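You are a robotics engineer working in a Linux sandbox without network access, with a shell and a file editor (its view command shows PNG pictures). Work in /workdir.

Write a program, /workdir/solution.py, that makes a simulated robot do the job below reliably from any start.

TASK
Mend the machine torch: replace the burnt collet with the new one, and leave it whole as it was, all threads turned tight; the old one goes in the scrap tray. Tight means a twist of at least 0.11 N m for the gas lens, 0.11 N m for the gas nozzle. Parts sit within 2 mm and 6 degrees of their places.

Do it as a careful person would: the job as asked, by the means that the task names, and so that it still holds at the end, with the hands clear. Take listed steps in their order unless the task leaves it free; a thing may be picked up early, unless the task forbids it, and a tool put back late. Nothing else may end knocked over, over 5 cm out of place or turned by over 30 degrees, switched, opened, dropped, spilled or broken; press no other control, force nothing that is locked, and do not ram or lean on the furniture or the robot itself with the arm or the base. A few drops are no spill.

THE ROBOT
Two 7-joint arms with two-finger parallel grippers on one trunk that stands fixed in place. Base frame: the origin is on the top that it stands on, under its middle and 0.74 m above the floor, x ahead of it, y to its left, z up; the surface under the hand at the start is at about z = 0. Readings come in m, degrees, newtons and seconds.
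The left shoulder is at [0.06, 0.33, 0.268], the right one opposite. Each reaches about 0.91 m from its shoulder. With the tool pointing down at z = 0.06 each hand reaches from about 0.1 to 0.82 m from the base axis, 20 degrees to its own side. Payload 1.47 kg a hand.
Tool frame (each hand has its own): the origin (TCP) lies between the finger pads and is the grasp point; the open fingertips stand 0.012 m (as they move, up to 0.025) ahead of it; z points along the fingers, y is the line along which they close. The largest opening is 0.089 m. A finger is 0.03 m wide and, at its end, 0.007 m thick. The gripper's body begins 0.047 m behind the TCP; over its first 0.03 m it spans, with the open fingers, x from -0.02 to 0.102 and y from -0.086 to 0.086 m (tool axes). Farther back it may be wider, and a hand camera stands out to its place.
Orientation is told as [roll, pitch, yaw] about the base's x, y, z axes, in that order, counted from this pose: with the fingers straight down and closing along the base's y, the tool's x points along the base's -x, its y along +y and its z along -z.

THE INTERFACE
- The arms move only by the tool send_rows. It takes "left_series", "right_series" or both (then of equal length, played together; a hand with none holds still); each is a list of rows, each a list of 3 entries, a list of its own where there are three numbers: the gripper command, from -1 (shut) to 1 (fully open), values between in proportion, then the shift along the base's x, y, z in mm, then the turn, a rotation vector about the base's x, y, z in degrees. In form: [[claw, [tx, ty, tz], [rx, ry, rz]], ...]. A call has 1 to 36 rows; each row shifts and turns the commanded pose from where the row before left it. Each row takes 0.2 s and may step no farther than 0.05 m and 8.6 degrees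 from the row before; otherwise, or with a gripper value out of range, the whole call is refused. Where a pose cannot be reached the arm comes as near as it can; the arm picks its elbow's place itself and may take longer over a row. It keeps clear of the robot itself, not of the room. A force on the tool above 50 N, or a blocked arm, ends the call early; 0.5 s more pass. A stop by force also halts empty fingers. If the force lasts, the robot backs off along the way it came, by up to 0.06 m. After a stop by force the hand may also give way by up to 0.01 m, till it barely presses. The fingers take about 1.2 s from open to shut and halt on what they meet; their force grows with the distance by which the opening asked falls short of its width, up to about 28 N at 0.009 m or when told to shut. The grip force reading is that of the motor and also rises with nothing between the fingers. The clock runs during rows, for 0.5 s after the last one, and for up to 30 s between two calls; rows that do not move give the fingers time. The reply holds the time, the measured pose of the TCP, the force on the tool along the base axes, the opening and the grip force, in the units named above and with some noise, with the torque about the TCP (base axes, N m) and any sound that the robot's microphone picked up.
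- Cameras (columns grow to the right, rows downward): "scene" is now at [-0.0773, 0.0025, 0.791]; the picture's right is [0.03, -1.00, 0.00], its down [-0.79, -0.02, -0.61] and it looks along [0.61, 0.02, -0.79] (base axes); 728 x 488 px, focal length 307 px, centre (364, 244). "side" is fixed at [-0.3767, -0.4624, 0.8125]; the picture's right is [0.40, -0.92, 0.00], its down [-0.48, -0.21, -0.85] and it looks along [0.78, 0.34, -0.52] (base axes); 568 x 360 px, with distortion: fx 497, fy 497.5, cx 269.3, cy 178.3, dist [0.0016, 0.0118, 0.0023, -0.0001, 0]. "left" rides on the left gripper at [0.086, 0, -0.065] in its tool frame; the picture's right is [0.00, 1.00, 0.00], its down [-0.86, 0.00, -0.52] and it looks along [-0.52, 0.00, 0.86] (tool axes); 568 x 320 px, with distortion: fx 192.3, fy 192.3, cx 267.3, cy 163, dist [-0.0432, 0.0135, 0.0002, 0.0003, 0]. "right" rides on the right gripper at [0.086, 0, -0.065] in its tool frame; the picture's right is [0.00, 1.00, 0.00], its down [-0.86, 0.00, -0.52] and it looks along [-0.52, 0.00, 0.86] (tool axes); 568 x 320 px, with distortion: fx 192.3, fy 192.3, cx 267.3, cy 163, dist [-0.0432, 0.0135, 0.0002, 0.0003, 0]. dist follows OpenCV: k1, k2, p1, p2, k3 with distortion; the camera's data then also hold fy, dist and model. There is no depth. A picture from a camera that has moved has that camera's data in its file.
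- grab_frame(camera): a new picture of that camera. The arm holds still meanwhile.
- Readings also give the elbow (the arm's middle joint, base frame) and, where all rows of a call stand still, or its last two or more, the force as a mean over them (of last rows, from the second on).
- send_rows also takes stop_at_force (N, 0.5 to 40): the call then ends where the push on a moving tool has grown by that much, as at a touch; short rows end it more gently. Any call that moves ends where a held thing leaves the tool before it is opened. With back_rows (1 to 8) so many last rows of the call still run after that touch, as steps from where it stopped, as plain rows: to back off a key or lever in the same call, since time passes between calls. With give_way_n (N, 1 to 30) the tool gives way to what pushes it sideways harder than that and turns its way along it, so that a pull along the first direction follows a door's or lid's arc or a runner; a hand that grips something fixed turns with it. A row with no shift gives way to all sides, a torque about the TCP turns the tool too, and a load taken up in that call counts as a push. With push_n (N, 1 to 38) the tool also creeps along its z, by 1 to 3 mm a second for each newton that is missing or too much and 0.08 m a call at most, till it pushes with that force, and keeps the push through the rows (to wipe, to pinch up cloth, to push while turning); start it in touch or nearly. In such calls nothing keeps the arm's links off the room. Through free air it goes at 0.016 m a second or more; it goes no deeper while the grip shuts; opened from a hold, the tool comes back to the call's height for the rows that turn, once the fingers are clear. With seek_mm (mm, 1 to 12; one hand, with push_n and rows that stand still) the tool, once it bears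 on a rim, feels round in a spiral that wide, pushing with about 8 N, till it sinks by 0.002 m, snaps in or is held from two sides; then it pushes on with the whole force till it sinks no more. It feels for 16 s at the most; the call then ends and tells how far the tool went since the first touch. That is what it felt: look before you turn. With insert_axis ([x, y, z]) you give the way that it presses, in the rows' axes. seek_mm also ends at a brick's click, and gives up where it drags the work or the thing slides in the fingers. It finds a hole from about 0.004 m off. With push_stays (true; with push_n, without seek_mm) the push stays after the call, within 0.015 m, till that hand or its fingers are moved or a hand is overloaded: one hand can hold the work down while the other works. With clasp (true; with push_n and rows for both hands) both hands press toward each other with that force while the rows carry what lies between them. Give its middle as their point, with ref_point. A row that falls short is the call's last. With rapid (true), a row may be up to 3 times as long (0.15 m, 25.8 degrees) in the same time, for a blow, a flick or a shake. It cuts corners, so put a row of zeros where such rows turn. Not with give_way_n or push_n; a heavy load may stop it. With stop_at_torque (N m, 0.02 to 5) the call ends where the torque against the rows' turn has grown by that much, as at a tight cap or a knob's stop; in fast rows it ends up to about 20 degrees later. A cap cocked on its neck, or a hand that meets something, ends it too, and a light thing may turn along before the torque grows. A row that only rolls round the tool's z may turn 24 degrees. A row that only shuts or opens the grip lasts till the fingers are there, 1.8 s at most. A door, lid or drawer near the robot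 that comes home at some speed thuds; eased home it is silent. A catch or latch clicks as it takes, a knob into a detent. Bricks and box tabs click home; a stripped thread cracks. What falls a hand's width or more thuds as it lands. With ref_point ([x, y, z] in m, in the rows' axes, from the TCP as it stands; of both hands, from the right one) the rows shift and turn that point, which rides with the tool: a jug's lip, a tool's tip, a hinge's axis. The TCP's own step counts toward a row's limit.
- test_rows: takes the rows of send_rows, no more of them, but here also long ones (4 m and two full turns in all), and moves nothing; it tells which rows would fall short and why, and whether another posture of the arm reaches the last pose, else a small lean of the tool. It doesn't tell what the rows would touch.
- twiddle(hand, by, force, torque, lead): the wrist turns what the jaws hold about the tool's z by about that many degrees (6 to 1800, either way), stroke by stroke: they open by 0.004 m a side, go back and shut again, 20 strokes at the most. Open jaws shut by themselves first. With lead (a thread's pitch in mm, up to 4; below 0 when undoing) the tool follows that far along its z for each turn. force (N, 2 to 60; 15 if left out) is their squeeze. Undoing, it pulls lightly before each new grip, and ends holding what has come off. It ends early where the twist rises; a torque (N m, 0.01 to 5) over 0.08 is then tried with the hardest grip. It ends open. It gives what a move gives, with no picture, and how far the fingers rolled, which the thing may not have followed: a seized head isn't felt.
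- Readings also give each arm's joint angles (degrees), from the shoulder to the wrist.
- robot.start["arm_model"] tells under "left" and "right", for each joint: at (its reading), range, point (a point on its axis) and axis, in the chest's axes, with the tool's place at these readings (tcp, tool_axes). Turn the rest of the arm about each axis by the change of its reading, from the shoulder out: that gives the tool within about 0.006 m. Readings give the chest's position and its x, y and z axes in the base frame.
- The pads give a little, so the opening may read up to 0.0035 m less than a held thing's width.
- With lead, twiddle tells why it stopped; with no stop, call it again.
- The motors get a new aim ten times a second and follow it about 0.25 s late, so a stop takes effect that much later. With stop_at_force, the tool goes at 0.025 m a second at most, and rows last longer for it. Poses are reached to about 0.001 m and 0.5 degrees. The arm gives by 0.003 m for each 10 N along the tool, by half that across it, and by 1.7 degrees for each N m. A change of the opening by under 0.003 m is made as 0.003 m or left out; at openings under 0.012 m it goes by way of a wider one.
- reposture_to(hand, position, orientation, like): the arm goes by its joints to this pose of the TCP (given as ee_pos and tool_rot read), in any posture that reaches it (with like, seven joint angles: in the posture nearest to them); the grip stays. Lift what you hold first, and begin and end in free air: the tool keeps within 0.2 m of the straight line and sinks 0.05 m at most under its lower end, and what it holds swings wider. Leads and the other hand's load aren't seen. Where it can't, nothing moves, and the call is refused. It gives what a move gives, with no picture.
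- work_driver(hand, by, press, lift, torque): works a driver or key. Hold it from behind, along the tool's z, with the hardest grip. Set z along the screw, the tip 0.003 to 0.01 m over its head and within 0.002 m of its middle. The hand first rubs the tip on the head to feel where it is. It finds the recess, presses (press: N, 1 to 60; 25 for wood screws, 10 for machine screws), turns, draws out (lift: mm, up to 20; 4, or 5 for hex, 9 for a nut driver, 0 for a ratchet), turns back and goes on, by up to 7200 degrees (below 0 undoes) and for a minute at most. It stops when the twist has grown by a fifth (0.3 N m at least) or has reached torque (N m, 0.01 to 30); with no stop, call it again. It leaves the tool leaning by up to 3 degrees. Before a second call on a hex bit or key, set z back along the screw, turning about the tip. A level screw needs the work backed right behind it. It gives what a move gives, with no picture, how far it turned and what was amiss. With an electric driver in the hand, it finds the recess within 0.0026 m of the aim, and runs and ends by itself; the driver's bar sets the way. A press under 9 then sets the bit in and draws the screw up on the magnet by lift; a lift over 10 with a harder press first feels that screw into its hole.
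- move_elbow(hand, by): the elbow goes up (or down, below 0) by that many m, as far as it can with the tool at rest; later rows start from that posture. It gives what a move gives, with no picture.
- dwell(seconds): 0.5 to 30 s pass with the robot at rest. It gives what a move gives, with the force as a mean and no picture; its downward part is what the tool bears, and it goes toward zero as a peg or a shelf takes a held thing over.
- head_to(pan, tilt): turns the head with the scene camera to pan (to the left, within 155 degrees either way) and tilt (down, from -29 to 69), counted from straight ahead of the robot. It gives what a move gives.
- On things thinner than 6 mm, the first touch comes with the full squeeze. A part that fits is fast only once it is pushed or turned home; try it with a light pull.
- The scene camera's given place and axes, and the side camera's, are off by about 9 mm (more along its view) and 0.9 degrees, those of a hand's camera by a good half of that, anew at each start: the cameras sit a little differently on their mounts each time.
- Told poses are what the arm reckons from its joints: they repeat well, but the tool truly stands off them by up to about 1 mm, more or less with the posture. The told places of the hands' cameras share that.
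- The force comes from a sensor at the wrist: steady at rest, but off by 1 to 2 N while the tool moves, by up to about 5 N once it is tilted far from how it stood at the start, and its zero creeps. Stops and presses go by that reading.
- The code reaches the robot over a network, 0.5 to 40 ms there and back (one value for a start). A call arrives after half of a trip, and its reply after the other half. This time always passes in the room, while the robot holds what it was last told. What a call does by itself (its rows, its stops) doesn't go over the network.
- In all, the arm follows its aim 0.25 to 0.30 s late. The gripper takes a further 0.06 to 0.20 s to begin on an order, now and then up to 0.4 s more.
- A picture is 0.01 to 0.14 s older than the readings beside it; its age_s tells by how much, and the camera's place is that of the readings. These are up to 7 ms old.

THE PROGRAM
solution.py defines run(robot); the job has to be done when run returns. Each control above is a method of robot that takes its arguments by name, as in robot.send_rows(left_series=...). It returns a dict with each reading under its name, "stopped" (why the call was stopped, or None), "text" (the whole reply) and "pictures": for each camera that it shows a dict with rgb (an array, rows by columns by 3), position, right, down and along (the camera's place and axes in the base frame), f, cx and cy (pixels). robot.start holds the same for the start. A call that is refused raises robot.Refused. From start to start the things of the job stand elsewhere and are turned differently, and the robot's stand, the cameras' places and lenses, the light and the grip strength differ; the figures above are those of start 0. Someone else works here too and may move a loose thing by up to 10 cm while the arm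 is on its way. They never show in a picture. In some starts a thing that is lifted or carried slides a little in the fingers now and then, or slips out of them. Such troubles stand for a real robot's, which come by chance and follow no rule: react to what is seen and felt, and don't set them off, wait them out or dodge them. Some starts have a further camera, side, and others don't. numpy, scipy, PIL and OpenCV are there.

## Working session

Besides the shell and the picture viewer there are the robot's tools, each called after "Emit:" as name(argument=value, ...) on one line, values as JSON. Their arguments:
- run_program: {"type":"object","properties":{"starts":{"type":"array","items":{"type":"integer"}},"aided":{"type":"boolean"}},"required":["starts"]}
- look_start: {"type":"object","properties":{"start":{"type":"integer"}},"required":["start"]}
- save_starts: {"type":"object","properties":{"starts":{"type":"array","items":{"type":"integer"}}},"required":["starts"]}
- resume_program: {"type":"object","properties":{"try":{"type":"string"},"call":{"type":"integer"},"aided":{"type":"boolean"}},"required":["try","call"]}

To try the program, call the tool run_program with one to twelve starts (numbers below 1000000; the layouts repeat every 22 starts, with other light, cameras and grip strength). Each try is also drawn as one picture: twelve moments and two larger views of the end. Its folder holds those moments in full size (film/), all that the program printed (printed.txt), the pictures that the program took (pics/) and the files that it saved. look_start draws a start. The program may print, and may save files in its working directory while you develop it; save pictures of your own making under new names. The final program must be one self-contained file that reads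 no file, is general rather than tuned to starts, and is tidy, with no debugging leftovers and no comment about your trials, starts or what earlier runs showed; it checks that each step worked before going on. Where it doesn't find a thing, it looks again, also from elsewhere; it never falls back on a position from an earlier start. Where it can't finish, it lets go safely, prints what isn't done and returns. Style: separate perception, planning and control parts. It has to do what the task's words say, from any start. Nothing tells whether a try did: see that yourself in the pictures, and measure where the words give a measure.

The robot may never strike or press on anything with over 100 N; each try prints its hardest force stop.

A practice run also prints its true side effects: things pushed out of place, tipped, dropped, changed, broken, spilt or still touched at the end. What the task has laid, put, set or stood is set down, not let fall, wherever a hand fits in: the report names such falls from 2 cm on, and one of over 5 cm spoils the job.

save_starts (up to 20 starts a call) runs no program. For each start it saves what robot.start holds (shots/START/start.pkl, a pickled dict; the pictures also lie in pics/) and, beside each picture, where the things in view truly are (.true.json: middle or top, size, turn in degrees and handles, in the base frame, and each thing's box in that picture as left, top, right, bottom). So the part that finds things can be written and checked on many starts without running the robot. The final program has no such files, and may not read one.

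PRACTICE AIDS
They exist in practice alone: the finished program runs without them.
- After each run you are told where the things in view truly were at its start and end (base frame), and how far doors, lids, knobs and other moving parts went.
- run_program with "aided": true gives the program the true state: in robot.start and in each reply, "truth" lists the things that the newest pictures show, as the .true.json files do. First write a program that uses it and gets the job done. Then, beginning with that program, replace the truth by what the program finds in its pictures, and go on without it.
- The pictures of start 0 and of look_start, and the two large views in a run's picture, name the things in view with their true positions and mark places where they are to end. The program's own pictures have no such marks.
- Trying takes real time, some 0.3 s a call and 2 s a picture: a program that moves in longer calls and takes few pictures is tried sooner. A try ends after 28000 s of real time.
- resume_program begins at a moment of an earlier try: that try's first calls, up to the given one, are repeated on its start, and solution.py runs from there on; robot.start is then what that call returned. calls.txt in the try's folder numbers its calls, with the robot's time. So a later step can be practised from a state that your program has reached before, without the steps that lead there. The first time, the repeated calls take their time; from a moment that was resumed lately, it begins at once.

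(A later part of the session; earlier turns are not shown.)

```bash
cd /workdir && wc -l src/* && cat src/a_head.py src/b_shapes.py src/c_things.py
```

```text
   33 src/a_head.py
   92 src/b_shapes.py
  222 src/c_things.py
  154 src/d_view.py
  169 src/e_fit.py
   91 src/f1_find.py
   98 src/f2_fallen.py
  163 src/f3_eyes.py
  317 src/g_plan.py
  140 src/h_arm.py
  393 src/i_job.py
 1872 total
"""Replace the burnt collet of a machine torch.

The torch is taken apart from the top (wire guide, gas nozzle, gas lens, electrode,
collet) and built up again in the order of its leaflet. The file has five parts:
the shapes of things, perception, planning, control, and the job itself.
Lengths are in metres and angles in degrees.
"""
from dataclasses import dataclass, field, replace
from functools import cached_property

import cv2
import numpy as np
from scipy.optimize import least_squares
from scipy.spatial import ConvexHull
from scipy.spatial.transform import Rotation


class Trouble(Exception):
    """A step has failed, and trying it again has not helped."""


class Setback(Exception):
    """A step has failed, but may work from its beginning again."""


class Slip(Setback):
    """A part has left the fingers at this place."""

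    def __init__(self, part, place):
        super().__init__(f"the {part.name} has left the fingers")
        self.place = place


# ----------------------------------------------------------------------------
# Shapes
# ----------------------------------------------------------------------------

UP = np.array([0.0, 0.0, 1.0])


def turn(axis, degrees):
    """The rotation matrix of a turn about the x, y or z axis."""
    c, s = np.cos(np.radians(degrees)), np.sin(np.radians(degrees))
    i, j = {"x": (1, 2), "y": (2, 0), "z": (0, 1)}[axis]
    matrix = np.eye(3)
    matrix[i, i], matrix[i, j], matrix[j, i], matrix[j, j] = c, -s, s, c
    return matrix


def wrap(degrees):
    return (degrees + 180.0) % 360.0 - 180.0


def heading(vector):
    return float(np.degrees(np.arctan2(vector[1], vector[0])))


def apart(a, b):
    """The level distance between two points."""
    return float(np.hypot(a[0] - b[0], a[1] - b[1]))


class Pose:
    """A place and three axes. Calling it carries points out of its frame."""

    def __init__(self, place=(0.0, 0.0, 0.0), axes=None):
        self.place = np.array(place, float)
        self.axes = np.eye(3) if axes is None else np.array(axes, float)

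    @classmethod
    def level(cls, x, y, z=0.0, yaw=0.0):
        return cls((x, y, z), turn("z", yaw))

    def __call__(self, points):
        return np.asarray(points, float) @ self.axes.T + self.place

    def __mul__(self, other):
        return Pose(self(other.place), self.axes @ other.axes)

    def inverse(self):
        return Pose(-self.place @ self.axes, self.axes.T)

    def shifted(self, shift):
        return Pose(self.place + shift, self.axes)

    def raised(self, height):
        return self.shifted(height * UP)

    @property
    def yaw(self):
        return heading(self.axes[:, 0])


def angle(a, b):
    return float(np.degrees(np.arctan2(np.linalg.norm(np.cross(a, b)), np.dot(a, b))))


def upright(pose):
    return pose.axes[2, 2] > 0.9


def block(xs, ys, zs):
    """The corners of a box. Every shape is a list of such convex pieces."""
    return np.array([(x, y, z) for x in xs for y in ys for z in zs], float)


def lathed(*profile, sides=32):
    """A convex piece of revolution about z, from its (radius, height) pairs."""
    angles = np.arange(sides) * 2 * np.pi / sides
    ring = np.column_stack([np.cos(angles), np.sin(angles)])
    return np.vstack([np.column_stack([r * ring, np.full(sides, z)]) for r, z in profile])


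def rod(start, end, radius):
    """A round bar between two points of the x-z plane."""
    (x0, z0), (x1, z1) = start, end
    length = np.hypot(x1 - x0, z1 - z0)
    lean = np.degrees(np.arctan2(x1 - x0, z1 - z0))
    return Pose((x0, 0, z0), turn("y", lean))(lathed((radius, 0), (radius, length), sides=12))


def placed(shape, pose):
    return [pose(piece) for piece in shape]


def disc(radius, x, z):
    return lathed((radius, z), sides=16) + (x, 0, 0)


@dataclass(frozen=True, eq=False)
class Thing:
    """A thing in its own frame: the origin in the middle of its foot, z up."""
    name: str
    painted: dict           # its pieces by their colour, the main colour first
    plain: tuple = ()       # pieces whose colour tells nothing
    marks: dict = field(default_factory=dict)   # flat patches on its top, by their colour
    symmetry: float = 360   # the turn after which it looks the same; 0 if it is round

    @property
    def colour(self):
        return next(iter(self.painted))

    @cached_property
    def shape(self):
        return [piece for pieces in self.painted.values() for piece in pieces] + list(self.plain)

    @cached_property
    def areas(self):
        """The mean silhouette of each piece of the main colour."""
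        return np.array([ConvexHull(piece).area / 4 for piece in self.painted[self.colour]])

    @cached_property
    def middle(self):
        middles = [(piece.min(0) + piece.max(0)) / 2 for piece in self.painted[self.colour]]
        return np.average(middles, axis=0, weights=self.areas)

    @cached_property
    def height(self):
        return float(np.vstack(self.shape)[:, 2].max())

    @cached_property
    def faces(self):
        return [np.unique(ConvexHull(piece).equations.round(6), axis=0) for piece in self.shape]

    @cached_property
    def skin(self):
        """For each colour: points strewn evenly over its surface, and their outward normals."""
        hulls = {colour: [ConvexHull(piece) for piece in pieces] for colour, pieces in self.painted.items()}
        sizes = {colour: np.sqrt(sum(hull.area for hull in hulls[colour])) for colour in hulls}
        skin = {}
        for colour, size in sizes.items():
            corners = np.vstack([hull.points[hull.simplices] for hull in hulls[colour]])
            sides = corners[:, 1:] - corners[:, :1]
            ends = np.cumsum(np.linalg.norm(np.cross(sides[:, 0], sides[:, 1]), axis=1))
            count = int(400 * size / sum(sizes.values()))   # so a small colour counts for more than its area
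            faces = np.searchsorted(ends, (np.arange(count) + 0.5) * ends[-1] / count)
            shares = np.outer(np.arange(count), (0.7549, 0.5698)) % 1
            shares = np.where(shares.sum(1, keepdims=True) > 1, 1 - shares, shares)
            points = corners[faces, 0] + (shares[..., None] * sides[faces]).sum(1)
            normals = np.vstack([hull.equations[:, :3] for hull in hulls[colour]])[faces]
            for point, normal, gap in zip(points, normals, self.distance(points + 0.0002 * normals)):
                marks = [mark for mark, discs in self.marks.items() for flat in discs
                         if np.linalg.norm(point - flat.mean(0)) < np.ptp(flat[:, 0]) / 2]
                if gap > 0:
                    skin.setdefault(marks[0] if marks else colour, []).append((point, normal))
        return {colour: np.swapaxes(pairs, 0, 1) for colour, pairs in skin.items()}

    def distance(self, points):
        """How far each point of its own frame lies outside it, never overstated."""
        return np.min([(points @ faces[:, :3].T + faces[:, 3]).max(1) for faces in self.faces], axis=0)


@dataclass(frozen=True, eq=False)
class Part(Thing):
    """A thing that belongs on the torch."""
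    symmetry: float = 0
    seat: tuple = ()        # its origin in the torch's frame
    pinch: float = 0.0      # the fingertips' height over its foot in an upright grasp
    holds: tuple = ()       # how far from its foot it may be taken when it has fallen
    taper: float = 0.0      # how much narrower than its widest it may be there
    entry: float = 0.0      # how far over its seat it is free to move sideways
    thread: float = 0.0     # the length of its thread
    sides: tuple = (turn("y", 90),)     # how it is turned when it lies

    def ends(self, direction):
        """Where fingers that shut along this direction of its own frame meet it."""
        reach = np.vstack(self.painted[self.colour]) @ direction
        return np.array([reach.min(), reach.max()])

    def span(self, direction):
        return float(np.ptp(self.ends(direction)))

    def top(self, pose):
        return float(pose(np.vstack(self.shape))[:, 2].max())

    def bottom(self, pose):
        return float(pose(np.vstack(self.shape))[:, 2].min())

    def unspun(self, pose):
        """The same pose, with a round part spun about its axis till its y is level."""
        axis = pose.axes[:, 2]
        return pose if self.symmetry else Pose(pose.place, turn("z", heading(axis)) @ turn("y", angle(axis, UP)))

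    def at_rest(self, spot, axes):
        """Its pose when it is turned like this and rests on a spot of level ground."""
        pose = Pose(axes=axes)
        return pose.shifted(np.subtract(spot, (*pose(self.middle)[:2], self.bottom(pose))))

    def levelled(self, pose, sides):
        """How it is turned once it has tipped from this pose onto the nearest of these sides."""
        axes = self.unspun(pose).axes
        up = max((axes @ side[2] for side in sides), key=lambda vector: vector[2])
        hinge = np.cross(up, UP) / (np.hypot(*up[:2]) + 1e-12)
        return Rotation.from_rotvec(angle(up, UP) * hinge, degrees=True).as_matrix() @ axes


THREAD_PITCH = 0.0015
COLLET = [lathed((0.0031, 0), (0.0043, 0.0012), (0.0043, 0.021)), lathed((0.0064, 0.021), (0.0064, 0.031))]
GUIDE = Part("wire guide",
             {"navy": [block((-0.012, 0.012), (-0.018, 0.018), (0, 0.026)),
                       block((-0.0044, 0.0059), (-0.005, 0.005), (0.026, 0.056))],
              "brass": [rod((-0.005, 0.0527), (-0.0235, 0.061), 0.003)]},
             (rod((0.013, 0.0445), (0.006, 0.0477), 0.003), rod((-0.0235, 0.061), (-0.0385, 0.068), 0.002)),
             symmetry=360, seat=(0.047, 0, 0.085), pinch=0.010, holds=(0.014, 0.022, 0.006), entry=0.017,
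             sides=(turn("y", 90), turn("y", -69), turn("x", 90), turn("x", -90)))
NOZZLE = Part("gas nozzle", {"pink": [lathed((0.018, 0), (0.018, 0.0374), (0.0105, 0.054))]},
              marks={"dark": [disc(0.007, 0, 0.054)]},
              seat=(0, 0, 0.091), pinch=0.011, holds=(0.022, 0.033, 0.008), entry=0.062, thread=0.0045)
LENS = Part("gas lens", {"brass": [lathed((0.011, 0), (0.011, 0.026))]}, (lathed((0.0095, 0.025), (0.0095, 0.026)),),
            {"grey": [disc(0.0095, 0, 0.026)]},
            seat=(0, 0, 0.099), pinch=0.006, holds=(0.013, 0.022, 0.004), entry=0.054, thread=0.0045)
ELECTRODE = Part("electrode", {"dim": [lathed((0.001, 0), (0.002, 0.0013), (0.002, 0.033), sides=12),
                                       lathed((0.002, 0.033), (0.002, 0.060), (0.0003, 0.067), sides=12)]},
                 seat=(0, 0, 0.085), pinch=0.040, holds=(0.049, 0.057, 0.035, 0.020, 0.008), entry=0.032)
ELECTRODE_BAND = Thing("electrode's band", {"violet": [lathed((0.0017, 0.001), (0.002, 0.005), sides=12)]})
BARE_ELECTRODE = Thing("bare electrode", {**ELECTRODE_BAND.painted,
                                          "wiry": [lathed((0.0015, 0.005), (0.0015, 0.062), sides=12)]})
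OLD_COLLET = Part("burnt collet", {"dark": COLLET},
                  seat=(0, 0, 0.086), pinch=0.0225, holds=(0.026, 0.005), taper=0.0042, entry=0.020,
                  sides=(turn("y", 84),))
NEW_COLLET = replace(OLD_COLLET, name="new collet", painted={"copper": COLLET})

# The torch without its loose parts, on its plate; x points to the wire guide's bracket.
TORCH = Thing("torch",
              {"blue": [np.vstack([block((-0.060, 0.070), (-0.045, 0.045), (0, 0.0104)),
                                   block((-0.0584, 0.0684), (-0.0434, 0.0434), (0.012,))])],
               "brass": [lathed((0.014, 0.091), (0.014, 0.098)), lathed((0.008, 0.098), (0.008, 0.106))]},
              (lathed((0.028, 0.012), (0.028, 0.036)), lathed((0.019, 0.036), (0.019, 0.091)),
               block((0.015, 0.060), (-0.013, 0.013), (0.068, 0.078)),
               block((0.034, 0.060), (-0.019, 0.019), (0.078, 0.085))))
HOLDER = Thing("spares holder", {"cream": [block((-0.075, 0.075), (-0.025, 0.025), (0, 0.030))]},
               marks={"dim": [disc(0.003, 0.05, 0.030), disc(0.005, 0, 0.030), disc(0.005, -0.05, 0.030)]},
               symmetry=180)
TRAY = Thing("scrap tray",
             {"red": [block((-0.060, 0.060), (-0.045, 0.045), (0, 0.004)),
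                      *(block((0.056 * side, 0.060 * side), (-0.045, 0.045), (0, 0.025)) for side in (-1, 1)),
                      *(block((-0.060, 0.060), (0.041 * side, 0.045 * side), (0, 0.025)) for side in (-1, 1))]},
             symmetry=180)
SLOTTED_BLOCK = Thing("slotted block", {"red": [block((-0.028, 0.028), (-0.020, 0.020), (0, 0.027))]}, symmetry=180)
LEAFLET = Thing("leaflet",
                {"paper": [np.vstack([block((-0.21, 0.21), (-0.096, -0.093), (0,)),
                                      block((-0.21, 0.21), (0.042, 0.046), (0.265,))]),
                           block((-0.21, 0.21), (-0.093, 0.096), (0, 0.003))]})
BENCH = Thing("bench", {"grey": [block((-2, 2), (-2, 2), (-1, 0))]})
HEAD_POST = Thing("head post", {"dark": [lathed((0.065, 0), (0.065, 0.02), sides=12),
                                         lathed((0.035, 0), (0.035, 0.8), sides=12)]})
ARM_FOOT = Thing("arm's foot", {"white": [lathed((0.07, 0), (0.07, 0.2), sides=12)]})
HOLE_DEPTH = 0.024
GROUNDS = {None: 0.0, TRAY: 0.004, TORCH: 0.012, HOLDER: 0.030}     # the height at which each bears a loose part


def torch_with(parts):
    """The torch with these parts (part: pose in its frame) on it, as one thing."""
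    painted, plain = {colour: list(pieces) for colour, pieces in TORCH.painted.items()}, list(TORCH.plain)
    for part, pose in parts.items():
        plain += placed(part.plain, pose)
        for colour, pieces in part.painted.items():
            (painted.setdefault(colour, []) if colour in HUES else plain).extend(placed(pieces, pose))
    return Thing("torch", painted, tuple(plain))


class World(dict):
    """The pose of each thing that is not in a hand."""

    def without(self, *things):
        return {thing: pose for thing, pose in self.items() if thing not in things}

    def seat(self, part):
        return self[TORCH] * Pose(part.seat)

    def small_hole(self):
        """The electrode's pose in the holder."""
        return self[HOLDER] * Pose((0.05, 0, HOLDER.height - HOLE_DEPTH))

    def sockets(self, part):
        """The poses in which the torch or the holder may hold this part."""
        return [self.seat(part), *([self.seat(part).raised(part.thread)] if part.thread else []),
                *([self.small_hole()] if part is ELECTRODE else [])]

    def bearer(self, place):
        """The thing that this place lies in or over; None for the bare bench."""
        for thing in (TORCH, HOLDER, TRAY):
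            if thing in self and np.all(np.abs(self[thing].inverse()(place) - thing.shape[0].mean(0))[:2]
                                        < np.ptp(thing.shape[0], axis=0)[:2] / 2):
                return thing
        return None

    def socket(self, pose):
        """The thing that holds a part with this pose on a seat or in a hole; None if the part is loose."""
        bearer, height = self.bearer(pose.place), pose.place[2]
        held = (bearer is TORCH and height > 0.05) or (bearer is HOLDER and height < 0.02)
        return bearer if held and upright(pose) else None

    def riders(self, thing):
        return [part for part, pose in self.items() if isinstance(part, Part) and self.bearer(pose.place) is thing]

    def fitted(self):
        """The parts that sit on the torch, with their poses in its frame."""
        return {part: self[TORCH].inverse() * self[part] for part in self.riders(TORCH) if self.socket(self[part])}

    def move(self, thing, pose):
        """Notes a thing's new pose; the parts that it bears go with it."""
        for part in self.riders(thing):
            self[part] = pose * self[thing].inverse() * self[part]
        self[thing] = pose
```

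```bash
cd /workdir && cat src/d_view.py src/e_fit.py
```

```text
# ----------------------------------------------------------------------------
# Perception
# ----------------------------------------------------------------------------

# For each colour: its hue, the tolerance of the hue, and the least and most saturation.
HUES = {"pink": (346, 14, 0.17, 0.55), "red": (2, 10, 0.4, 2), "copper": (22, 10, 0.3, 2),
        "brass": (42, 11, 0.3, 2), "blue": (216, 22, 0.3, 0.7), "navy": (218, 22, 0.58, 2),
        "violet": (235, 14, 0.25, 2)}


def balanced(rgb):
    """The picture scaled so that the grey bench, which fills most of it, is (1, 1, 1)."""
    image = np.asarray(rgb, np.float32)
    pixels = image[::3, ::3].reshape(-1, 3) + 1.0
    pixels = pixels[pixels.mean(1) > 0.5 * np.median(pixels.mean(1))]
    tint = pixels / pixels.mean(1, keepdims=True)
    grey = np.abs(tint - 1).max(1) < 0.2
    if np.count_nonzero(grey) > 100:
        pixels = pixels[grey & (tint[:, 2] >= np.median(tint[grey, 2]))]
    return image / np.median(pixels, axis=0)


def colour_score(image, colour):
    """For each pixel of a balanced picture, a number that is over 0 where it has this colour."""
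    smooth = cv2.GaussianBlur(image, (0, 0), 0.6)
    hue, saturation, value = cv2.split(cv2.cvtColor(smooth, cv2.COLOR_RGB2HSV))
    chroma = saturation * value
    if colour == "cream":
        red, green, blue = cv2.split(cv2.GaussianBlur(image, (0, 0), 0.9) + 0.02)
        tint = (np.minimum(red, green) - blue) / green + 0.07 * np.clip(value - 1.1, 0, 0.6)  # highlights pale
        return np.minimum.reduce([(tint - 0.045) / 0.03, (0.25 - saturation) / 0.1, (value - 0.5) / 0.2])
    if colour == "paper":  # cream, with whatever is printed on it
        score = colour_score(image, "cream")
        sheets = cv2.morphologyEx((score > 0).astype(np.uint8), cv2.MORPH_OPEN, np.ones((2, 2), np.uint8))
        borders, _ = cv2.findContours(sheets, cv2.RETR_EXTERNAL, cv2.CHAIN_APPROX_SIMPLE)
        return np.maximum(score, cv2.erode(cv2.drawContours(sheets, borders, -1, 1, cv2.FILLED), None) - 0.5)
    if colour == "grey":
        return (0.2 - saturation) / 0.15
    if colour == "dark":
        return np.minimum((0.55 - value) / 0.2, (0.26 - chroma) / 0.08)
    if colour == "dim":  # narrow, and darker than what is round it
        red, _, blue = cv2.split(smooth)
        around = cv2.morphologyEx(red, cv2.MORPH_CLOSE, np.ones((13, 13), np.uint8))
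        return np.minimum((0.8 - red / (around + 0.01)) / 0.2, (0.2 - red + blue) / 0.08)
    if colour == "wiry":  # narrow, and darker than what is round it or glinting
        red = smooth[..., 0]
        around = cv2.medianBlur(np.clip(100 * red, 0, 255).astype(np.uint8), 11) / np.float32(100)
        return (cv2.GaussianBlur(np.abs(red - around), (0, 0), 0.8) / (around + 0.2) - 0.05) / 0.08
    middle, tolerance, least, most = HUES[colour]
    return np.minimum.reduce([(tolerance - np.abs(wrap(hue - middle))) / 5, (chroma - 0.09) / 0.06,
                              (saturation - least) / 0.15, (most - saturation) / 0.15])


class View:
    """A picture with its camera. `mount` is the camera's shift and turn from where it is told."""

    def __init__(self, picture, mount=None, own=()):
        self.image = balanced(picture["rgb"])
        axes = np.column_stack([picture["right"], picture["down"], picture["along"]])
        self.told = Pose(picture["position"], Rotation.from_matrix(axes).as_matrix())
        self.focal = np.array([picture["f"], picture.get("fy", picture["f"])])
        self.centre = np.array([picture["cx"], picture["cy"]])
        self.distortion = np.array(picture.get("dist", np.zeros(5)), float)
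        self.own = list(own)
        self.masks = {}
        self.remount(np.zeros(6) if mount is None else mount)

    def remount(self, mount):
        self.camera = self.told * Pose(mount[:3], Rotation.from_rotvec(mount[3:]).as_matrix())

    def depth(self, points):
        return (np.asarray(points) - self.camera.place) @ self.camera.axes[:, 2]

    def project(self, points):
        local = (np.atleast_2d(points) - self.camera.place) @ self.camera.axes
        flat = np.clip(local[:, :2] / np.maximum(local[:, 2:], 1e-3), -3, 3)
        x, y = flat.T
        k1, k2, p1, p2, k3 = self.distortion
        r2 = x * x + y * y
        swell = 1 + r2 * (k1 + r2 * (k2 + r2 * k3))
        bent = np.column_stack([x * swell + 2 * p1 * x * y + p2 * (r2 + 2 * x * x),
                                y * swell + 2 * p2 * x * y + p1 * (r2 + 2 * y * y)])
        return bent * self.focal + self.centre

    def lift(self, pixels, height):
        """Where the rays of these pixels meet the level plane at this height."""
        bent = (np.reshape(pixels, (-1, 1, 2)) - self.centre) / self.focal
        flat = cv2.undistortPoints(bent, np.eye(3), self.distortion).reshape(-1, 2)
        rays = np.column_stack([flat, np.ones(len(flat))]) @ self.camera.axes.T
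        reach = (height - self.camera.place[2]) / np.minimum(rays[:, 2:], -1e-3)
        return self.camera.place + rays * reach

    def covers(self, pixels, margin=0):
        rows, columns = self.image.shape[:2]
        return np.all((pixels >= margin) & (pixels <= np.array([columns, rows]) - 1 - margin), axis=-1)

    def mask(self, colour):
        """How much each pixel, from 0 to 1, is of this colour."""
        if colour not in self.masks:
            self.masks[colour] = np.clip(colour_score(self.image, colour) + 0.5, 0, 1).astype(np.float32)
        return self.masks[colour]

    def blobs(self, colour):
        """The middle and the area of each patch of this colour."""
        _, _, sizes, middles = cv2.connectedComponentsWithStats((self.mask(colour) > 0.5).astype(np.uint8))
        return [(middle, area) for middle, area in zip(middles[1:], sizes[1:, cv2.CC_STAT_AREA]) if area > 3]

    def stencil(self, pieces, window):
        """The part of each pixel that these pieces cover, within (left, top, right, bottom)."""
        left, top, right, bottom = window
        if not pieces:
            return np.zeros((bottom - top, right - left), np.float32)
        fine = 3 if (right - left) * (bottom - top) < 10000 else 1
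        sheet = np.zeros(((bottom - top) * fine, (right - left) * fine), np.uint8)
        for piece in pieces:
            piece = piece[self.depth(piece) > 0.01]
            if len(piece) > 2:
                pixels = (self.project(piece) - (left, top) + 0.5) * fine - 0.5
                corners = np.round(np.clip(pixels, -2e4, 2e4) * 16).astype(np.int32)
                cv2.fillConvexPoly(sheet, cv2.convexHull(corners), 255, shift=4)
        return cv2.resize(sheet, (right - left, bottom - top), interpolation=cv2.INTER_AREA) / np.float32(255)

    def window(self, pieces, margin, whole=False):
        """The rectangle round these pieces, `whole` or cut to the picture; None if they are out of it."""
        points = np.vstack(pieces)
        if self.depth(points).min() < 0.01:
            return None
        pixels, size = self.project(points), np.array(self.image.shape[1::-1])
        low, high = np.floor(pixels.min(0) - margin).astype(int), np.ceil(pixels.max(0) + margin).astype(int)
        if np.any(np.minimum(high, size) - np.maximum(low, 0) < 3):
            return None
        border = size // 4 if whole else 0
        return (*np.maximum(low, -border), *np.minimum(high, size + border))

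    def showing(self, thing, pose, window):
        """The thing's pieces, placed, if any of it may fall in this window."""
        pieces = placed(thing.shape, pose)
        pixels = self.project(np.vstack(pieces))
        return pieces if np.all(pixels.max(0) > window[:2]) and np.all(pixels.min(0) < window[2:]) else []


def sample(image, pixels, blend=cv2.INTER_CUBIC):
    """The image's values at a two-dimensional array of pixel positions."""
    pixels = pixels.astype(np.float32)
    return cv2.remap(image, pixels[..., 0], pixels[..., 1], blend, borderMode=cv2.BORDER_REPLICATE)


def crop(image, window):
    """This rectangle of the image, with zeros where it reaches beyond it."""
    left, top, right, bottom = window
    shift = np.float32([[1, 0, -left], [0, 1, -top]])
    return cv2.warpAffine(image, shift, (int(right - left), int(bottom - top)), flags=cv2.INTER_NEAREST)


def pieces_of(things):
    return [piece for thing, pose in things.items() for piece in placed(thing.shape, pose)]


def patches_of(thing):
    """Its (colour, pieces) pairs, with the flat marks last."""
    return [*thing.painted.items(), *thing.marks.items()]


def hiding(view, piece, others):
    """Those of the other pieces that may hide some of this one from the camera, which is above them all."""
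    away = (piece.mean(0) - view.camera.place) * (1, 1, 0)
    low, far = piece[:, 2].min() + 0.0005, (piece @ away).max()
    return [other for other in others if other[:, 2].max() > low and (other @ away).min() < far]


def unlike(thing, pieces, pose):
    """The thing's pieces other than these, placed."""
    return placed([piece for piece in thing.shape if not any(piece is own for own in pieces)], pose)


def likeness(view, thing, pose, others, slack=0.0):
    """How well the thing's colours fill its silhouette and end there, within `slack` of this pose.

    Returns the likeness from 0 to 1, the weight that it deserves, and where the thing fits best.
    """
    middle = pose(thing.middle)
    depth = view.depth(middle)
    reach = int(np.ceil(slack * view.focal[0] / max(depth, 0.05)))
    frame = view.window(placed(thing.shape, pose), 4, whole=True)
    if frame is None or not view.covers(view.project(middle)[0], -reach - 10):
        return 0.0, 0.0, pose
    wide = np.add(frame, (-reach, -reach, reach, reach))
    inside = crop(np.ones(view.image.shape[:2], np.float32), wide)
    neighbours = [piece for other in others.items() for piece in view.showing(*other, wide)]
    scores, weights = [], []
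    for colour, pieces in patches_of(thing):
        alike = [piece for other, at in others.items() for piece in placed(other.painted.get(colour, ()), at)]
        free = inside * (1 - view.stencil(view.own + alike, wide))
        covers = neighbours + unlike(thing, pieces, pose)
        whole = [(piece, view.stencil([piece], frame)) for piece in placed(pieces, pose)]
        drawn = np.max([cut * (1 - view.stencil(hiding(view, piece, covers), frame)) for piece, cut in whole], axis=0)
        around, seen = cv2.dilate(drawn, np.ones((7, 7), np.uint8)), crop(view.mask(colour), wide) * free
        shared, due, found = (cv2.matchTemplate(a, b, cv2.TM_CCORR)
                              for a, b in ((seen, drawn), (free, drawn), (seen, around)))
        scores.append(shared / (due + found - shared + 1.0))
        weights.append(np.sqrt(np.clip(due, 0, 400)) * (1.0 if not weights else 0.5))
        if len(weights) == 1:
            shown = due / (np.max([cut for _, cut in whole], axis=0).sum() + 1e-6)
    total = np.sum(weights, axis=0) + 1e-6
    score = np.sum(np.multiply(scores, weights), axis=0) / total
    offsets = np.hypot(*(np.indices(score.shape) - reach)) / max(reach, 1)
    row, column = np.unravel_index(np.argmax(score * np.minimum(2 * shown, 1) - 0.05 * offsets), score.shape)
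    best = view.lift(view.project(middle) + (column - reach, row - reach), middle[2])[0]
    weight = weights[0][row, column] / 20 * np.clip(2 * shown[row, column] - 0.4, 0, 1)
    return float(score[row, column]), float(weight), pose.shifted(best - middle)


def within(pixels, hull, margin):
    """Which pixels lie in this convex polygon, grown by the margin."""
    edges = np.roll(hull, -1, 0) - hull
    normals = np.column_stack([edges[:, 1], -edges[:, 0]])
    normals /= np.linalg.norm(normals, axis=1, keepdims=True) + 1e-9
    return np.all(pixels @ normals.T - (hull * normals).sum(1) < margin, axis=1)


def hull_of(view, piece):
    pixels = view.project(piece)
    order = cv2.convexHull(pixels.astype(np.float32), returnPoints=False)[:, 0]
    return order, pixels[order]


def outline(view, shape, pose, others):
    """Points on the shape's visible outline, in its own frame, and their normals in the picture."""
    pieces = placed(shape, pose)
    if view.window(pieces, 0) is None:
        return np.zeros((0, 3)), np.zeros((0, 2))
    hulls = [hull_of(view, piece) for piece in pieces]
    points, normals = [], []
    for piece, there, (order, hull) in zip(shape, pieces, hulls):
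        edges = np.roll(hull, -1, 0) - hull
        lengths = np.linalg.norm(edges, axis=1) + 1e-9
        ends = np.cumsum(lengths)
        stations = np.arange(0.5, ends[-1], max(1.0, ends[-1] / 160))
        k = np.searchsorted(ends, stations)
        share = (1 - (ends[k] - stations) / lengths[k])[:, None]
        spots = piece[order[k]] * (1 - share) + piece[np.roll(order, -1)[k]] * share
        facing = np.column_stack([edges[k, 1], -edges[k, 0]]) / lengths[k, None]
        pixels = view.project(pose(spots))
        shown = view.covers(pixels, 4)
        for _, other in hulls:
            if other is not hull:
                shown &= ~within(pixels + 0.7 * facing, other, 0.0)
        for cover in hiding(view, there, others) + view.own:
            if view.window([cover], 2) is not None:
                shown &= ~within(pixels + facing, hull_of(view, cover)[1], 1.0)
        points.append(spots[shown])
        normals.append(facing[shown])
    return np.vstack(points), np.vstack(normals)


def edge_offsets(view, colour, pixels, normals, reach):
    """How far along each normal the colour's edge lies, and whether there is one."""
    steps = np.arange(-reach - 2.0, reach + 2.01, 0.25)
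    lines = pixels[:, None] + steps[:, None] * normals[:, None]
    strength = sample(view.mask(colour), lines)
    if reach > 2:
        profile, least = strength, 0.3
    else:
        colours = sample(view.image, lines)
        contrast = colours[:, np.abs(steps + 2) < 1].mean(1) - colours[:, np.abs(steps - 2) < 1].mean(1)
        contrast /= np.linalg.norm(contrast, axis=1, keepdims=True) + 1e-6
        profile, least = (colours * contrast[:, None]).sum(2), 0.08
    fall = profile[:, :-6] - profile[:, 6:]
    middles = steps[3:-3]
    best = np.argmax(fall * (np.abs(middles) <= reach) * (1 - 0.4 * (middles / reach) ** 2), axis=1)
    best = np.clip(best, 1, len(middles) - 2)
    rows = np.arange(len(best))
    before, peak, after = fall[rows, best - 1], fall[rows, best], fall[rows, best + 1]
    nudge = np.clip(0.5 * (before - after) / np.minimum(before - 2 * peak + after, -1e-6), -1, 1)
    inside = strength[rows, np.maximum(best - 4, 0)]
    return middles[best] + 0.25 * nudge, (peak > least) & (inside > 0.3)


def fit_outline(views, thing, pose_from, spread, others, reaches, mount_from=None):
    """The unknowns that lay a thing's outline on the edges in the views, and the share of it that found one.

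    `pose_from` makes the thing's pose from the unknowns, and `mount_from` the cameras' mount;
    `spread` is how far each unknown may stray from zero.
    """
    spread, patches, neighbours = np.array(spread, float), patches_of(thing), pieces_of(others)
    state = np.zeros(len(spread) + len(patches))  # the unknowns, then how much blur swells each patch

    def settle(state):
        unknowns = spread * state[:len(spread)]
        for view in views if mount_from else ():
            view.remount(mount_from(unknowns))
        return unknowns, pose_from(unknowns)

    def misses(state, matches):
        pose = settle(state)[1]
        return np.concatenate([((view.project(pose(points)) - edges) * normals).sum(1) + 0.5 * state[len(spread) + k]
                               for view, k, points, normals, edges in matches])

    share = 0.0
    for reach in reaches:
        pose, matches, total = settle(state)[1], [], 0
        for k, (colour, shape) in enumerate(patches):
            covers = neighbours + unlike(thing, shape, pose)
            for view in views:
                points, normals = outline(view, shape, pose, covers)
                if len(points):
                    pixels = view.project(pose(points))
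                    offsets, found = edge_offsets(view, colour, pixels, normals, reach)
                    edges = pixels + offsets[:, None] * normals
                    matches.append((view, k, points[found], normals[found], edges[found]))
                    total += len(points)
        if sum(len(match[2]) for match in matches) < 10:
            return settle(state)[0], 0.0

        def cost(state):
            gaps = misses(state, matches) / (0.2 * reach)
            return np.concatenate([np.sign(gaps) * np.sqrt(np.log1p(gaps ** 2)), state])

        state = least_squares(cost, state, method="lm", max_nfev=12 * (len(state) + 1)).x
        share = np.count_nonzero(np.abs(misses(state, matches)) < 0.7) / total
    return settle(state)[0], share
```

```bash
cd /workdir && cat src/i_job.py
```

```text
# ----------------------------------------------------------------------------
# The job
# ----------------------------------------------------------------------------

TIGHT = 0.11            # N m
FIRM = 2.2 * TIGHT      # the twist aimed at
STROKE = 220.0          # of the wrist, for each grip on a threaded part
SAFE_HEIGHT = 0.082     # over everything loose, wherever someone may have put it
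SLIDE_ROOM = 0.018      # under a carried part, in case it slides down in the fingers
SEARCH_RINGS = ((0, 1), (0.17, 6), (0.34, 8))     # radius, number of places
CALIBRATION_ROUND = ((-105, 0.23), (-50, 0.19), (0, 0.25), (50, 0.19), (105, 0.23))     # swing, height


class Job:
    def __init__(self, robot):
        start, self.world = robot.start, World()
        shoulders = {side: np.add(start["chest position"], start["arm_model"][side]["point"][0])
                     for side in ("left", "right")}
        self.arms = [Arm(robot, side, Planner(side, shoulders, self.world)) for side in shoulders]
        self.arm = self.main = None     # the arm at work, and the one that suits the torch best
        self.eyes = Eyes(robot, self.world)
        self.steps = [(GUIDE, self.bench, "take the wire guide off"),
                      (NOZZLE, self.bench, "unscrew the gas nozzle"),
                      (LENS, self.bench, "unscrew the gas lens"),
                      (ELECTRODE, self.holder, "pull the electrode out"),
                      (OLD_COLLET, self.tray, "put the burnt collet in the scrap tray"),
                      (NEW_COLLET, self.seat, "fit the new collet"),
                      (ELECTRODE, self.seat, "fit the electrode"),
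                      (LENS, self.seat, "screw the gas lens on"),
                      (NOZZLE, self.seat, "screw the gas nozzle on"),
                      (GUIDE, self.seat, "fit the wire guide")]

    @property
    def planners(self):
        return [arm.planner for arm in sorted(self.arms, key=lambda arm: arm is not self.main)]

    def mend(self):
        try:
            self.survey()
        except Setback as setback:
            print(f"Looking about again, since {setback}.")
            self.survey()
        for part, destination, words in list(self.steps):
            try:
                self.transfer(part, destination)
            except Trouble as trouble:
                if part is not OLD_COLLET or self.arm.load or part in self.world.fitted():
                    raise
                print(f"Going on without the burnt collet, since {trouble}.")
            else:
                self.steps.remove((part, destination, words))
                print(f"Done: {words}.")

    def withdraw(self):
        """Sets down what is still in the hand, and takes the hand away from the work."""
        if self.arm is None:
            return
        for action in (self.free_hand, self.drop_gently, self.rest):
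            try:
                action()
            except (Trouble, Setback, self.arm.robot.Refused) as trouble:
                print(f"While withdrawing: {trouble}.")

    # Where parts go: each destination gives the poses that will do there

    def seat(self, part):
        return [self.world.seat(part)]

    def bench(self, part):
        return resting(part, self.main.planner.free_spot(part), [np.eye(3)])

    def holder(self, _):
        return [self.world.small_hole()]

    def tray(self, part):
        return resting(part, self.world[TRAY].place + GROUNDS[TRAY] * UP, [np.eye(3), *part.sides])

    def parking(self, part):
        return self.holder(part) if part is ELECTRODE else self.bench(part)

    def refuge(self, part):
        """Where the part in the hand can be set down as it is held."""
        planner = self.arm.planner
        options = [self.parking(part), resting(part, planner.free_spot(part), part.sides)]
        if part is ELECTRODE:   # it may be the holder's hole that the trouble was with
            options.reverse()
        return min(options, key=lambda berths: np.isinf(planner.placing(part, self.arm.grip, berths)[0]))

    # Looking about

    def survey(self):
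        self.eyes.mounts.clear()
        for arm in self.arms:
            arm.move(arm.aim.raised(max(0.4 - arm.aim.place[2], 0)))
            arm.travel(arm.planner.rest_pose())
        self.eyes.find_torch()
        torch = self.world[TORCH].place
        self.main = min(self.arms, key=lambda arm: arm.planner.stretch(Pose(torch + 0.2 * UP, tool_axes(0))))
        views = [self.eyes.overview, *self.use(self.main)]
        self.eyes.find_loose(views[:1], LEAFLET, torch, 0.7)
        for thing in (TRAY, HOLDER, SLOTTED_BLOCK, NEW_COLLET):
            if not self.eyes.find_loose(views, thing, torch, 0.5) and thing is not SLOTTED_BLOCK:
                self.search(thing, torch)

    def use(self, arm):
        """Brings this arm to the work and the other to rest; returns the views that calibrate its camera."""
        if self.arm not in (None, arm):
            self.rest()
        self.arm, views = arm, []
        while arm.side not in self.eyes.mounts:
            if len(views) > 2 * len(CALIBRATION_ROUND):
                raise Trouble("the torch can't be made out from the hand")
            torch, higher = self.world[TORCH].place, 0.005 * len(views)
            for swing, height in CALIBRATION_ROUND:
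                over = Pose(torch + (height + higher) * UP, tool_axes(arm.planner.bearing(torch) + swing))
                arm.travel(arm.planner.within_reach(over))
                views.append(self.eyes.hand(arm))
            self.eyes.calibrate(arm.side, views)
        return views

    def rest(self):
        self.arm.travel(self.arm.planner.rest_pose())

    def look_at(self, spot, height):
        """Views of a spot from up to three sides; the other arm takes them if it gets there much better."""
        arms = [self.arm] if self.arm.load else self.arms
        options = [(arm, arm.planner.viewpoints(spot, height)) for arm in arms]
        arm, tools = max(options, key=lambda option: len(option[1]) + 1.5 * (option[0] is self.arm))
        views = []
        for tool in tools:
            self.use(arm)
            arm.travel(tool)
            views.append(self.eyes.hand(arm))
        return views

    def search(self, thing, near):
        """Looks for a thing from above, ever farther round where it was; for a part also from close by."""
        tried = []
        for radius, count in SEARCH_RINGS:
            for bearing in np.arange(count) * 360 / count:
                centre = Pose.level(*near[:2], 0, bearing)((radius, 0, 0))
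                views = self.look_at(centre, 0.23)
                if not views:
                    continue
                if not isinstance(thing, Part):
                    if self.eyes.find_loose(views, thing, centre, 0.3, self.arm.held):
                        return
                    continue
                self.eyes.track(views[len(views) // 2])
                for spot in self.eyes.leads(views, thing, centre):
                    if all(apart(spot, other) > 0.025 for other in tried):
                        tried.append(spot)
                        close = self.look_at(spot, 0.11)
                        if len(close) > 1 and self.eyes.find_part(close, thing, spot):
                            return
        raise Trouble(f"the {thing.name} is nowhere to be seen")

    # Moving parts

    def transfer(self, part, destination):
        """Takes a part to its destination in as many stages as it needs. After a setback it finds the part anew."""
        unsure, fell = False, None
        for _ in range(12):
            try:
                if unsure:
                    self.free_hand()
                    self.search(part, self.world[part].place if part in self.world else fell)
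                    if fell is None and self.may_stay(part, destination):
                        return
                stage = self.next_stage(part, destination)
                self.pick(part, stage)
                self.put(part, stage)
                if stage == destination:
                    return
                unsure = not upright(self.world[part])  # once laid down, it may roll
            except Setback as setback:
                print(f"Trying again, since {setback}.")
                unsure, fell = True, setback.place if isinstance(setback, Slip) else fell
        raise Trouble(f"the {part.name} could not be moved")

    def may_stay(self, part, destination):
        """Whether a part that is to come off the torch is where it is wanted."""
        pose, bearer = self.world[part], self.world.bearer(destination(part)[0].place)
        there = self.world.bearer(pose.place) is bearer and (upright(pose) or bearer is TRAY)
        return there and destination != self.seat

    def next_stage(self, part, destination):
        """A part goes to its seat only from a true stand, and one that is hard to take on is first moved elsewhere."""
        pose = self.world[part]
        if destination == self.seat and not self.world.socket(pose) and angle(pose.axes[:, 2], UP) > 2:
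            destination = self.parking
        stop = stopover(self.planners, part, pose, destination(part))
        return destination if stop is None else lambda _: [stop]

    def free_hand(self):
        """Sets down a part that is being carried, or lets go of one that is not, and rises clear."""
        arm, part = self.arm, self.arm.load
        if part and part not in self.world:
            self.put(part, self.refuge)
        elif part or arm.asked_opening == 0:
            arm.open(arm.opening + 0.012)
        arm.move(arm.planner.within_reach(arm.aim.raised(0.05)))

    def drop_gently(self):
        """As a last resort, lowers a part to the bench however it is held."""
        arm = self.arm
        if arm.load:
            arm.travel(Pose(arm.planner.free_spot(arm.load) + 0.16 * UP, arm.aim.axes))
            arm.feel(arm.aim.raised(-0.15), 2)
            arm.open(arm.opening + FINGER_ROOM)
            self.free_hand()

    def pick(self, part, destination):
        grasp = self.approach(part, destination)
        arm, pose = self.arm, self.world[part]
        arm.planner.failed.append(grasp)    # till it has worked
        leeway = 0.0 if upright(pose) else 0.003    # beside a lying part the fingers may meet the ground
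        if arm.feel(grasp.raised(-leeway), 4) and (not leeway or arm.tool.place[2] > grasp.place[2] + leeway):
            raise Setback(f"a finger has met something by the {part.name}")
        arm.shut_on(part, grip_on(part, pose, Pose(arm.tool.place, grasp.axes)))
        if part.thread and part in self.world.fitted():
            self.unscrew(part, grasp)
        if arm.feel(arm.aim.raised(max(rise(self.world, part, arm.aim * arm.grip), 0)), 8):
            raise Setback(f"the {part.name} has stuck")
        del self.world[part]
        arm.planner.failed.clear()
        arm.move(arm.planner.within_reach(arm.aim.raised(SLIDE_ROOM)))

    def approach(self, part, destination):
        """Brings an open hand just over the part; returns the pose for the grasp, as the part is seen from there."""
        for _ in range(4):
            planned = self.world[part]
            planner, grasp = best_grasp(self.planners, part, planned, destination(part))
            if grasp.tool is None:
                raise Trouble(f"no hand can take the {part.name} where it has to go")
            arm = next(arm for arm in self.arms if arm.planner is planner)
            self.use(arm)
            arm.open(grasp.opening)
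            arm.travel(planner.within_reach(hovering(grasp.tool, max(part.top(planned) + 0.012, SAFE_HEIGHT))))
            view = self.eyes.hand(arm)
            if not self.eyes.track(view):
                break
        else:
            raise Setback("things keep moving")
        socket = self.world.socket(planned)
        seen = self.eyes.refine([view], socket or part) if socket or angle(planned.axes[:, 2], UP) < 2 else True
        if part is ELECTRODE and socket is HOLDER:
            seen = self.eyes.measure_lean([view, *self.side_views()])
        if not seen or self.eyes.misses(view, part):
            raise Setback(f"the {part.name} is not where it was")
        tool = self.world[part] * planned.inverse() * grasp.tool
        arm.move(hovering(tool, part.top(planned) + 0.008))
        return tool

    def side_views(self):
        arm, views = self.arm, []
        for tool in [arm.planner.within_reach(arm.aim * Pose((0, aside, 0))) for aside in (-0.05, 0.05)]:
            if arm.planner.allows(tool, arm.opening):
                arm.travel(tool)
                views.append(self.eyes.hand(arm))
        return views

    def put(self, part, destination):
        arm = self.arm
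        goal = self.carry(part, destination)
        socket = self.world.socket(goal * arm.grip)
        if socket:
            goal = self.insert(part, goal, socket)
        elif arm.feel(goal.raised(0.008), 4) or not arm.feel(goal.raised(-0.010), 2, 0.002):
            raise Setback(f"the {part.name} has not met the ground where it should")
        self.world[part] = goal * arm.grip
        if part.thread and socket:
            self.screw_on(part, goal)
        arm.open(arm.opening + FINGER_ROOM)
        if tilt_of(arm.aim) > 25:
            arm.move(arm.planner.within_reach(arm.aim * Pose((0, 0, -0.035))))
        arm.move(arm.planner.within_reach(hovering(arm.aim, part.top(self.world[part]) + 0.012)))
        if upright(self.world[part]) and self.eyes.misses(self.eyes.hand(arm), part):
            raise Setback(f"the {part.name} is not where it was put")

    def carry(self, part, destination):
        """Brings the held part over its destination; returns the tool's pose that holds it there."""
        arm = self.arm
        for _ in range(4):
            cost, goal = arm.planner.placing(part, arm.grip, destination(part))
            if np.isinf(cost):
                raise Setback(f"the {part.name} can't be put down from this grasp")
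            berth = goal * arm.grip
            height = max(rise(self.world, part, berth) + SLIDE_ROOM, SAFE_HEIGHT - part.bottom(berth))
            arm.travel(arm.planner.within_reach(goal.raised(height)))
            view = self.eyes.hand(arm)
            if upright(berth):
                self.eyes.check_grip(arm, view)
            if self.eyes.track(view, arm.held):
                continue
            bearer = self.world.bearer(berth.place)
            if bearer is None:
                return berth * arm.grip.inverse()
            before = self.world[bearer]
            if self.eyes.refine([view], bearer, arm.held) or bearer is TORCH:
                return self.world[bearer] * before.inverse() * berth * arm.grip.inverse()
            self.search(bearer, before.place)
        raise Setback("things keep moving")

    def insert(self, part, goal, socket):
        """Lowers the part home, or to the start of its thread; returns the tool's pose that holds it home."""
        arm, berth = self.arm, goal * self.arm.grip
        entry, on_rim = rise(self.world, part, berth), False
        for attempt in range(5):
            if attempt or socket is HOLDER:
                arm.move(goal.raised(entry + 0.004))
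                view, before = self.eyes.hand(arm), self.world[socket]
                self.eyes.check_grip(arm, view, pressed=attempt > 0, height_known=on_rim)
                self.eyes.refine([view], socket, arm.held)
                berth = self.world[socket] * before.inverse() * berth
                goal = berth * arm.grip.inverse()
            arm.move(goal.raised(entry + 0.008))
            if not arm.feel(goal.raised(part.thread - 0.010), 3, 0.004):
                arm.move(goal.raised(entry))
                raise Setback(f"the {part.name} has met nothing")
            if part is not ELECTRODE and arm.tool.place[2] - goal.place[2] - part.thread > 0.0018:
                arm.seek()
            short = arm.tool.place[2] - goal.place[2] - part.thread
            if short < 0.005:
                arm.grip = goal.raised(short).inverse() * berth
                return goal.raised(short)
            rim = HOLE_DEPTH if socket is HOLDER else part.entry
            on_rim = part is ELECTRODE and abs(short - rim) < 0.008
            if on_rim:
                arm.grip = arm.tool.inverse() * (arm.tool * arm.grip).raised(rim - short)
                goal = berth * arm.grip.inverse()
            arm.move(arm.aim.raised(max(goal.place[2] + entry - arm.aim.place[2], 0.003)))
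        raise Setback(f"the {part.name} has not gone home")

    # Threads

    def rewind(self, part, place, swing):
        """Lets go of a threaded part and takes it again with the wrist turned to this swing."""
        arm, grip = self.arm, self.arm.grip
        arm.open(part.span(grip.axes[1]) + 0.014)
        arm.roll(swing - arm.swing, 23)
        arm.move(Pose(place, tool_axes(arm.aim.yaw)))
        arm.shut_on(part, grip)

    def unscrew(self, part, grasp):
        arm, risen = self.arm, self.world[part].place[2] - part.seat[2]
        home = grasp.place - risen * UP
        for _ in range(12):
            stroke = STROKE / 2 - arm.swing
            arm.roll(stroke, 15, THREAD_PITCH)
            risen += stroke * THREAD_PITCH / 360
            if risen > part.thread and not arm.resists_pull():
                return
            self.rewind(part, home + min(risen, part.thread) * UP, -STROKE / 2)
        raise Trouble(f"the {part.name} does not come off its thread")

    def screw_on(self, part, goal):
        """Turns the part till it bears well over the twist asked; a smaller margin does if the fingers slip."""
        arm, sunk, twists = self.arm, 0.0, []
        for _ in range(12):
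            self.rewind(part, goal.place + max(part.thread - sunk, 0) * UP, STROKE / 2)
            before, near_seat = arm.swing, sunk > part.thread - 0.8 * THREAD_PITCH
            if arm.roll(-STROKE, 6.5 if near_seat else 12, THREAD_PITCH, stop_at_torque=0.07):
                twists.append(self.tighten())
            sunk += (before - arm.swing) * THREAD_PITCH / 360
            if max(twists, default=0) > (FIRM if len(twists) < 3 else 1.35 * TIGHT):
                if sunk < 0.6 * part.thread:
                    raise Setback(f"the {part.name} has jammed on its thread")
                return
        raise Setback(f"the {part.name} does not come tight")

    def tighten(self):
        """Turns on by small steps; returns the highest twist that the part has borne over two of them."""
        arm, twists, borne = self.arm, [], 0.0
        while borne <= FIRM and len(twists) < 20 and arm.swing > -STROKE / 2 - 20:
            arm.roll(-2, 2)
            twists.append(arm.reading("wrist_torque")[2])
            if len(twists) > 1:
                borne = max(borne, min(twists[-2:]))
            if len(twists) > 3 and np.mean(twists[-4:]) < 0.04:
                break
        return borne


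def run(robot):
    job = Job(robot)
    try:
        job.mend()
    except (Trouble, Setback, robot.Refused) as trouble:
        print(f"Stopped, since {trouble}.")
    job.withdraw()
    for *_, words in job.steps:
        print(f"Not done: {words}.")
```

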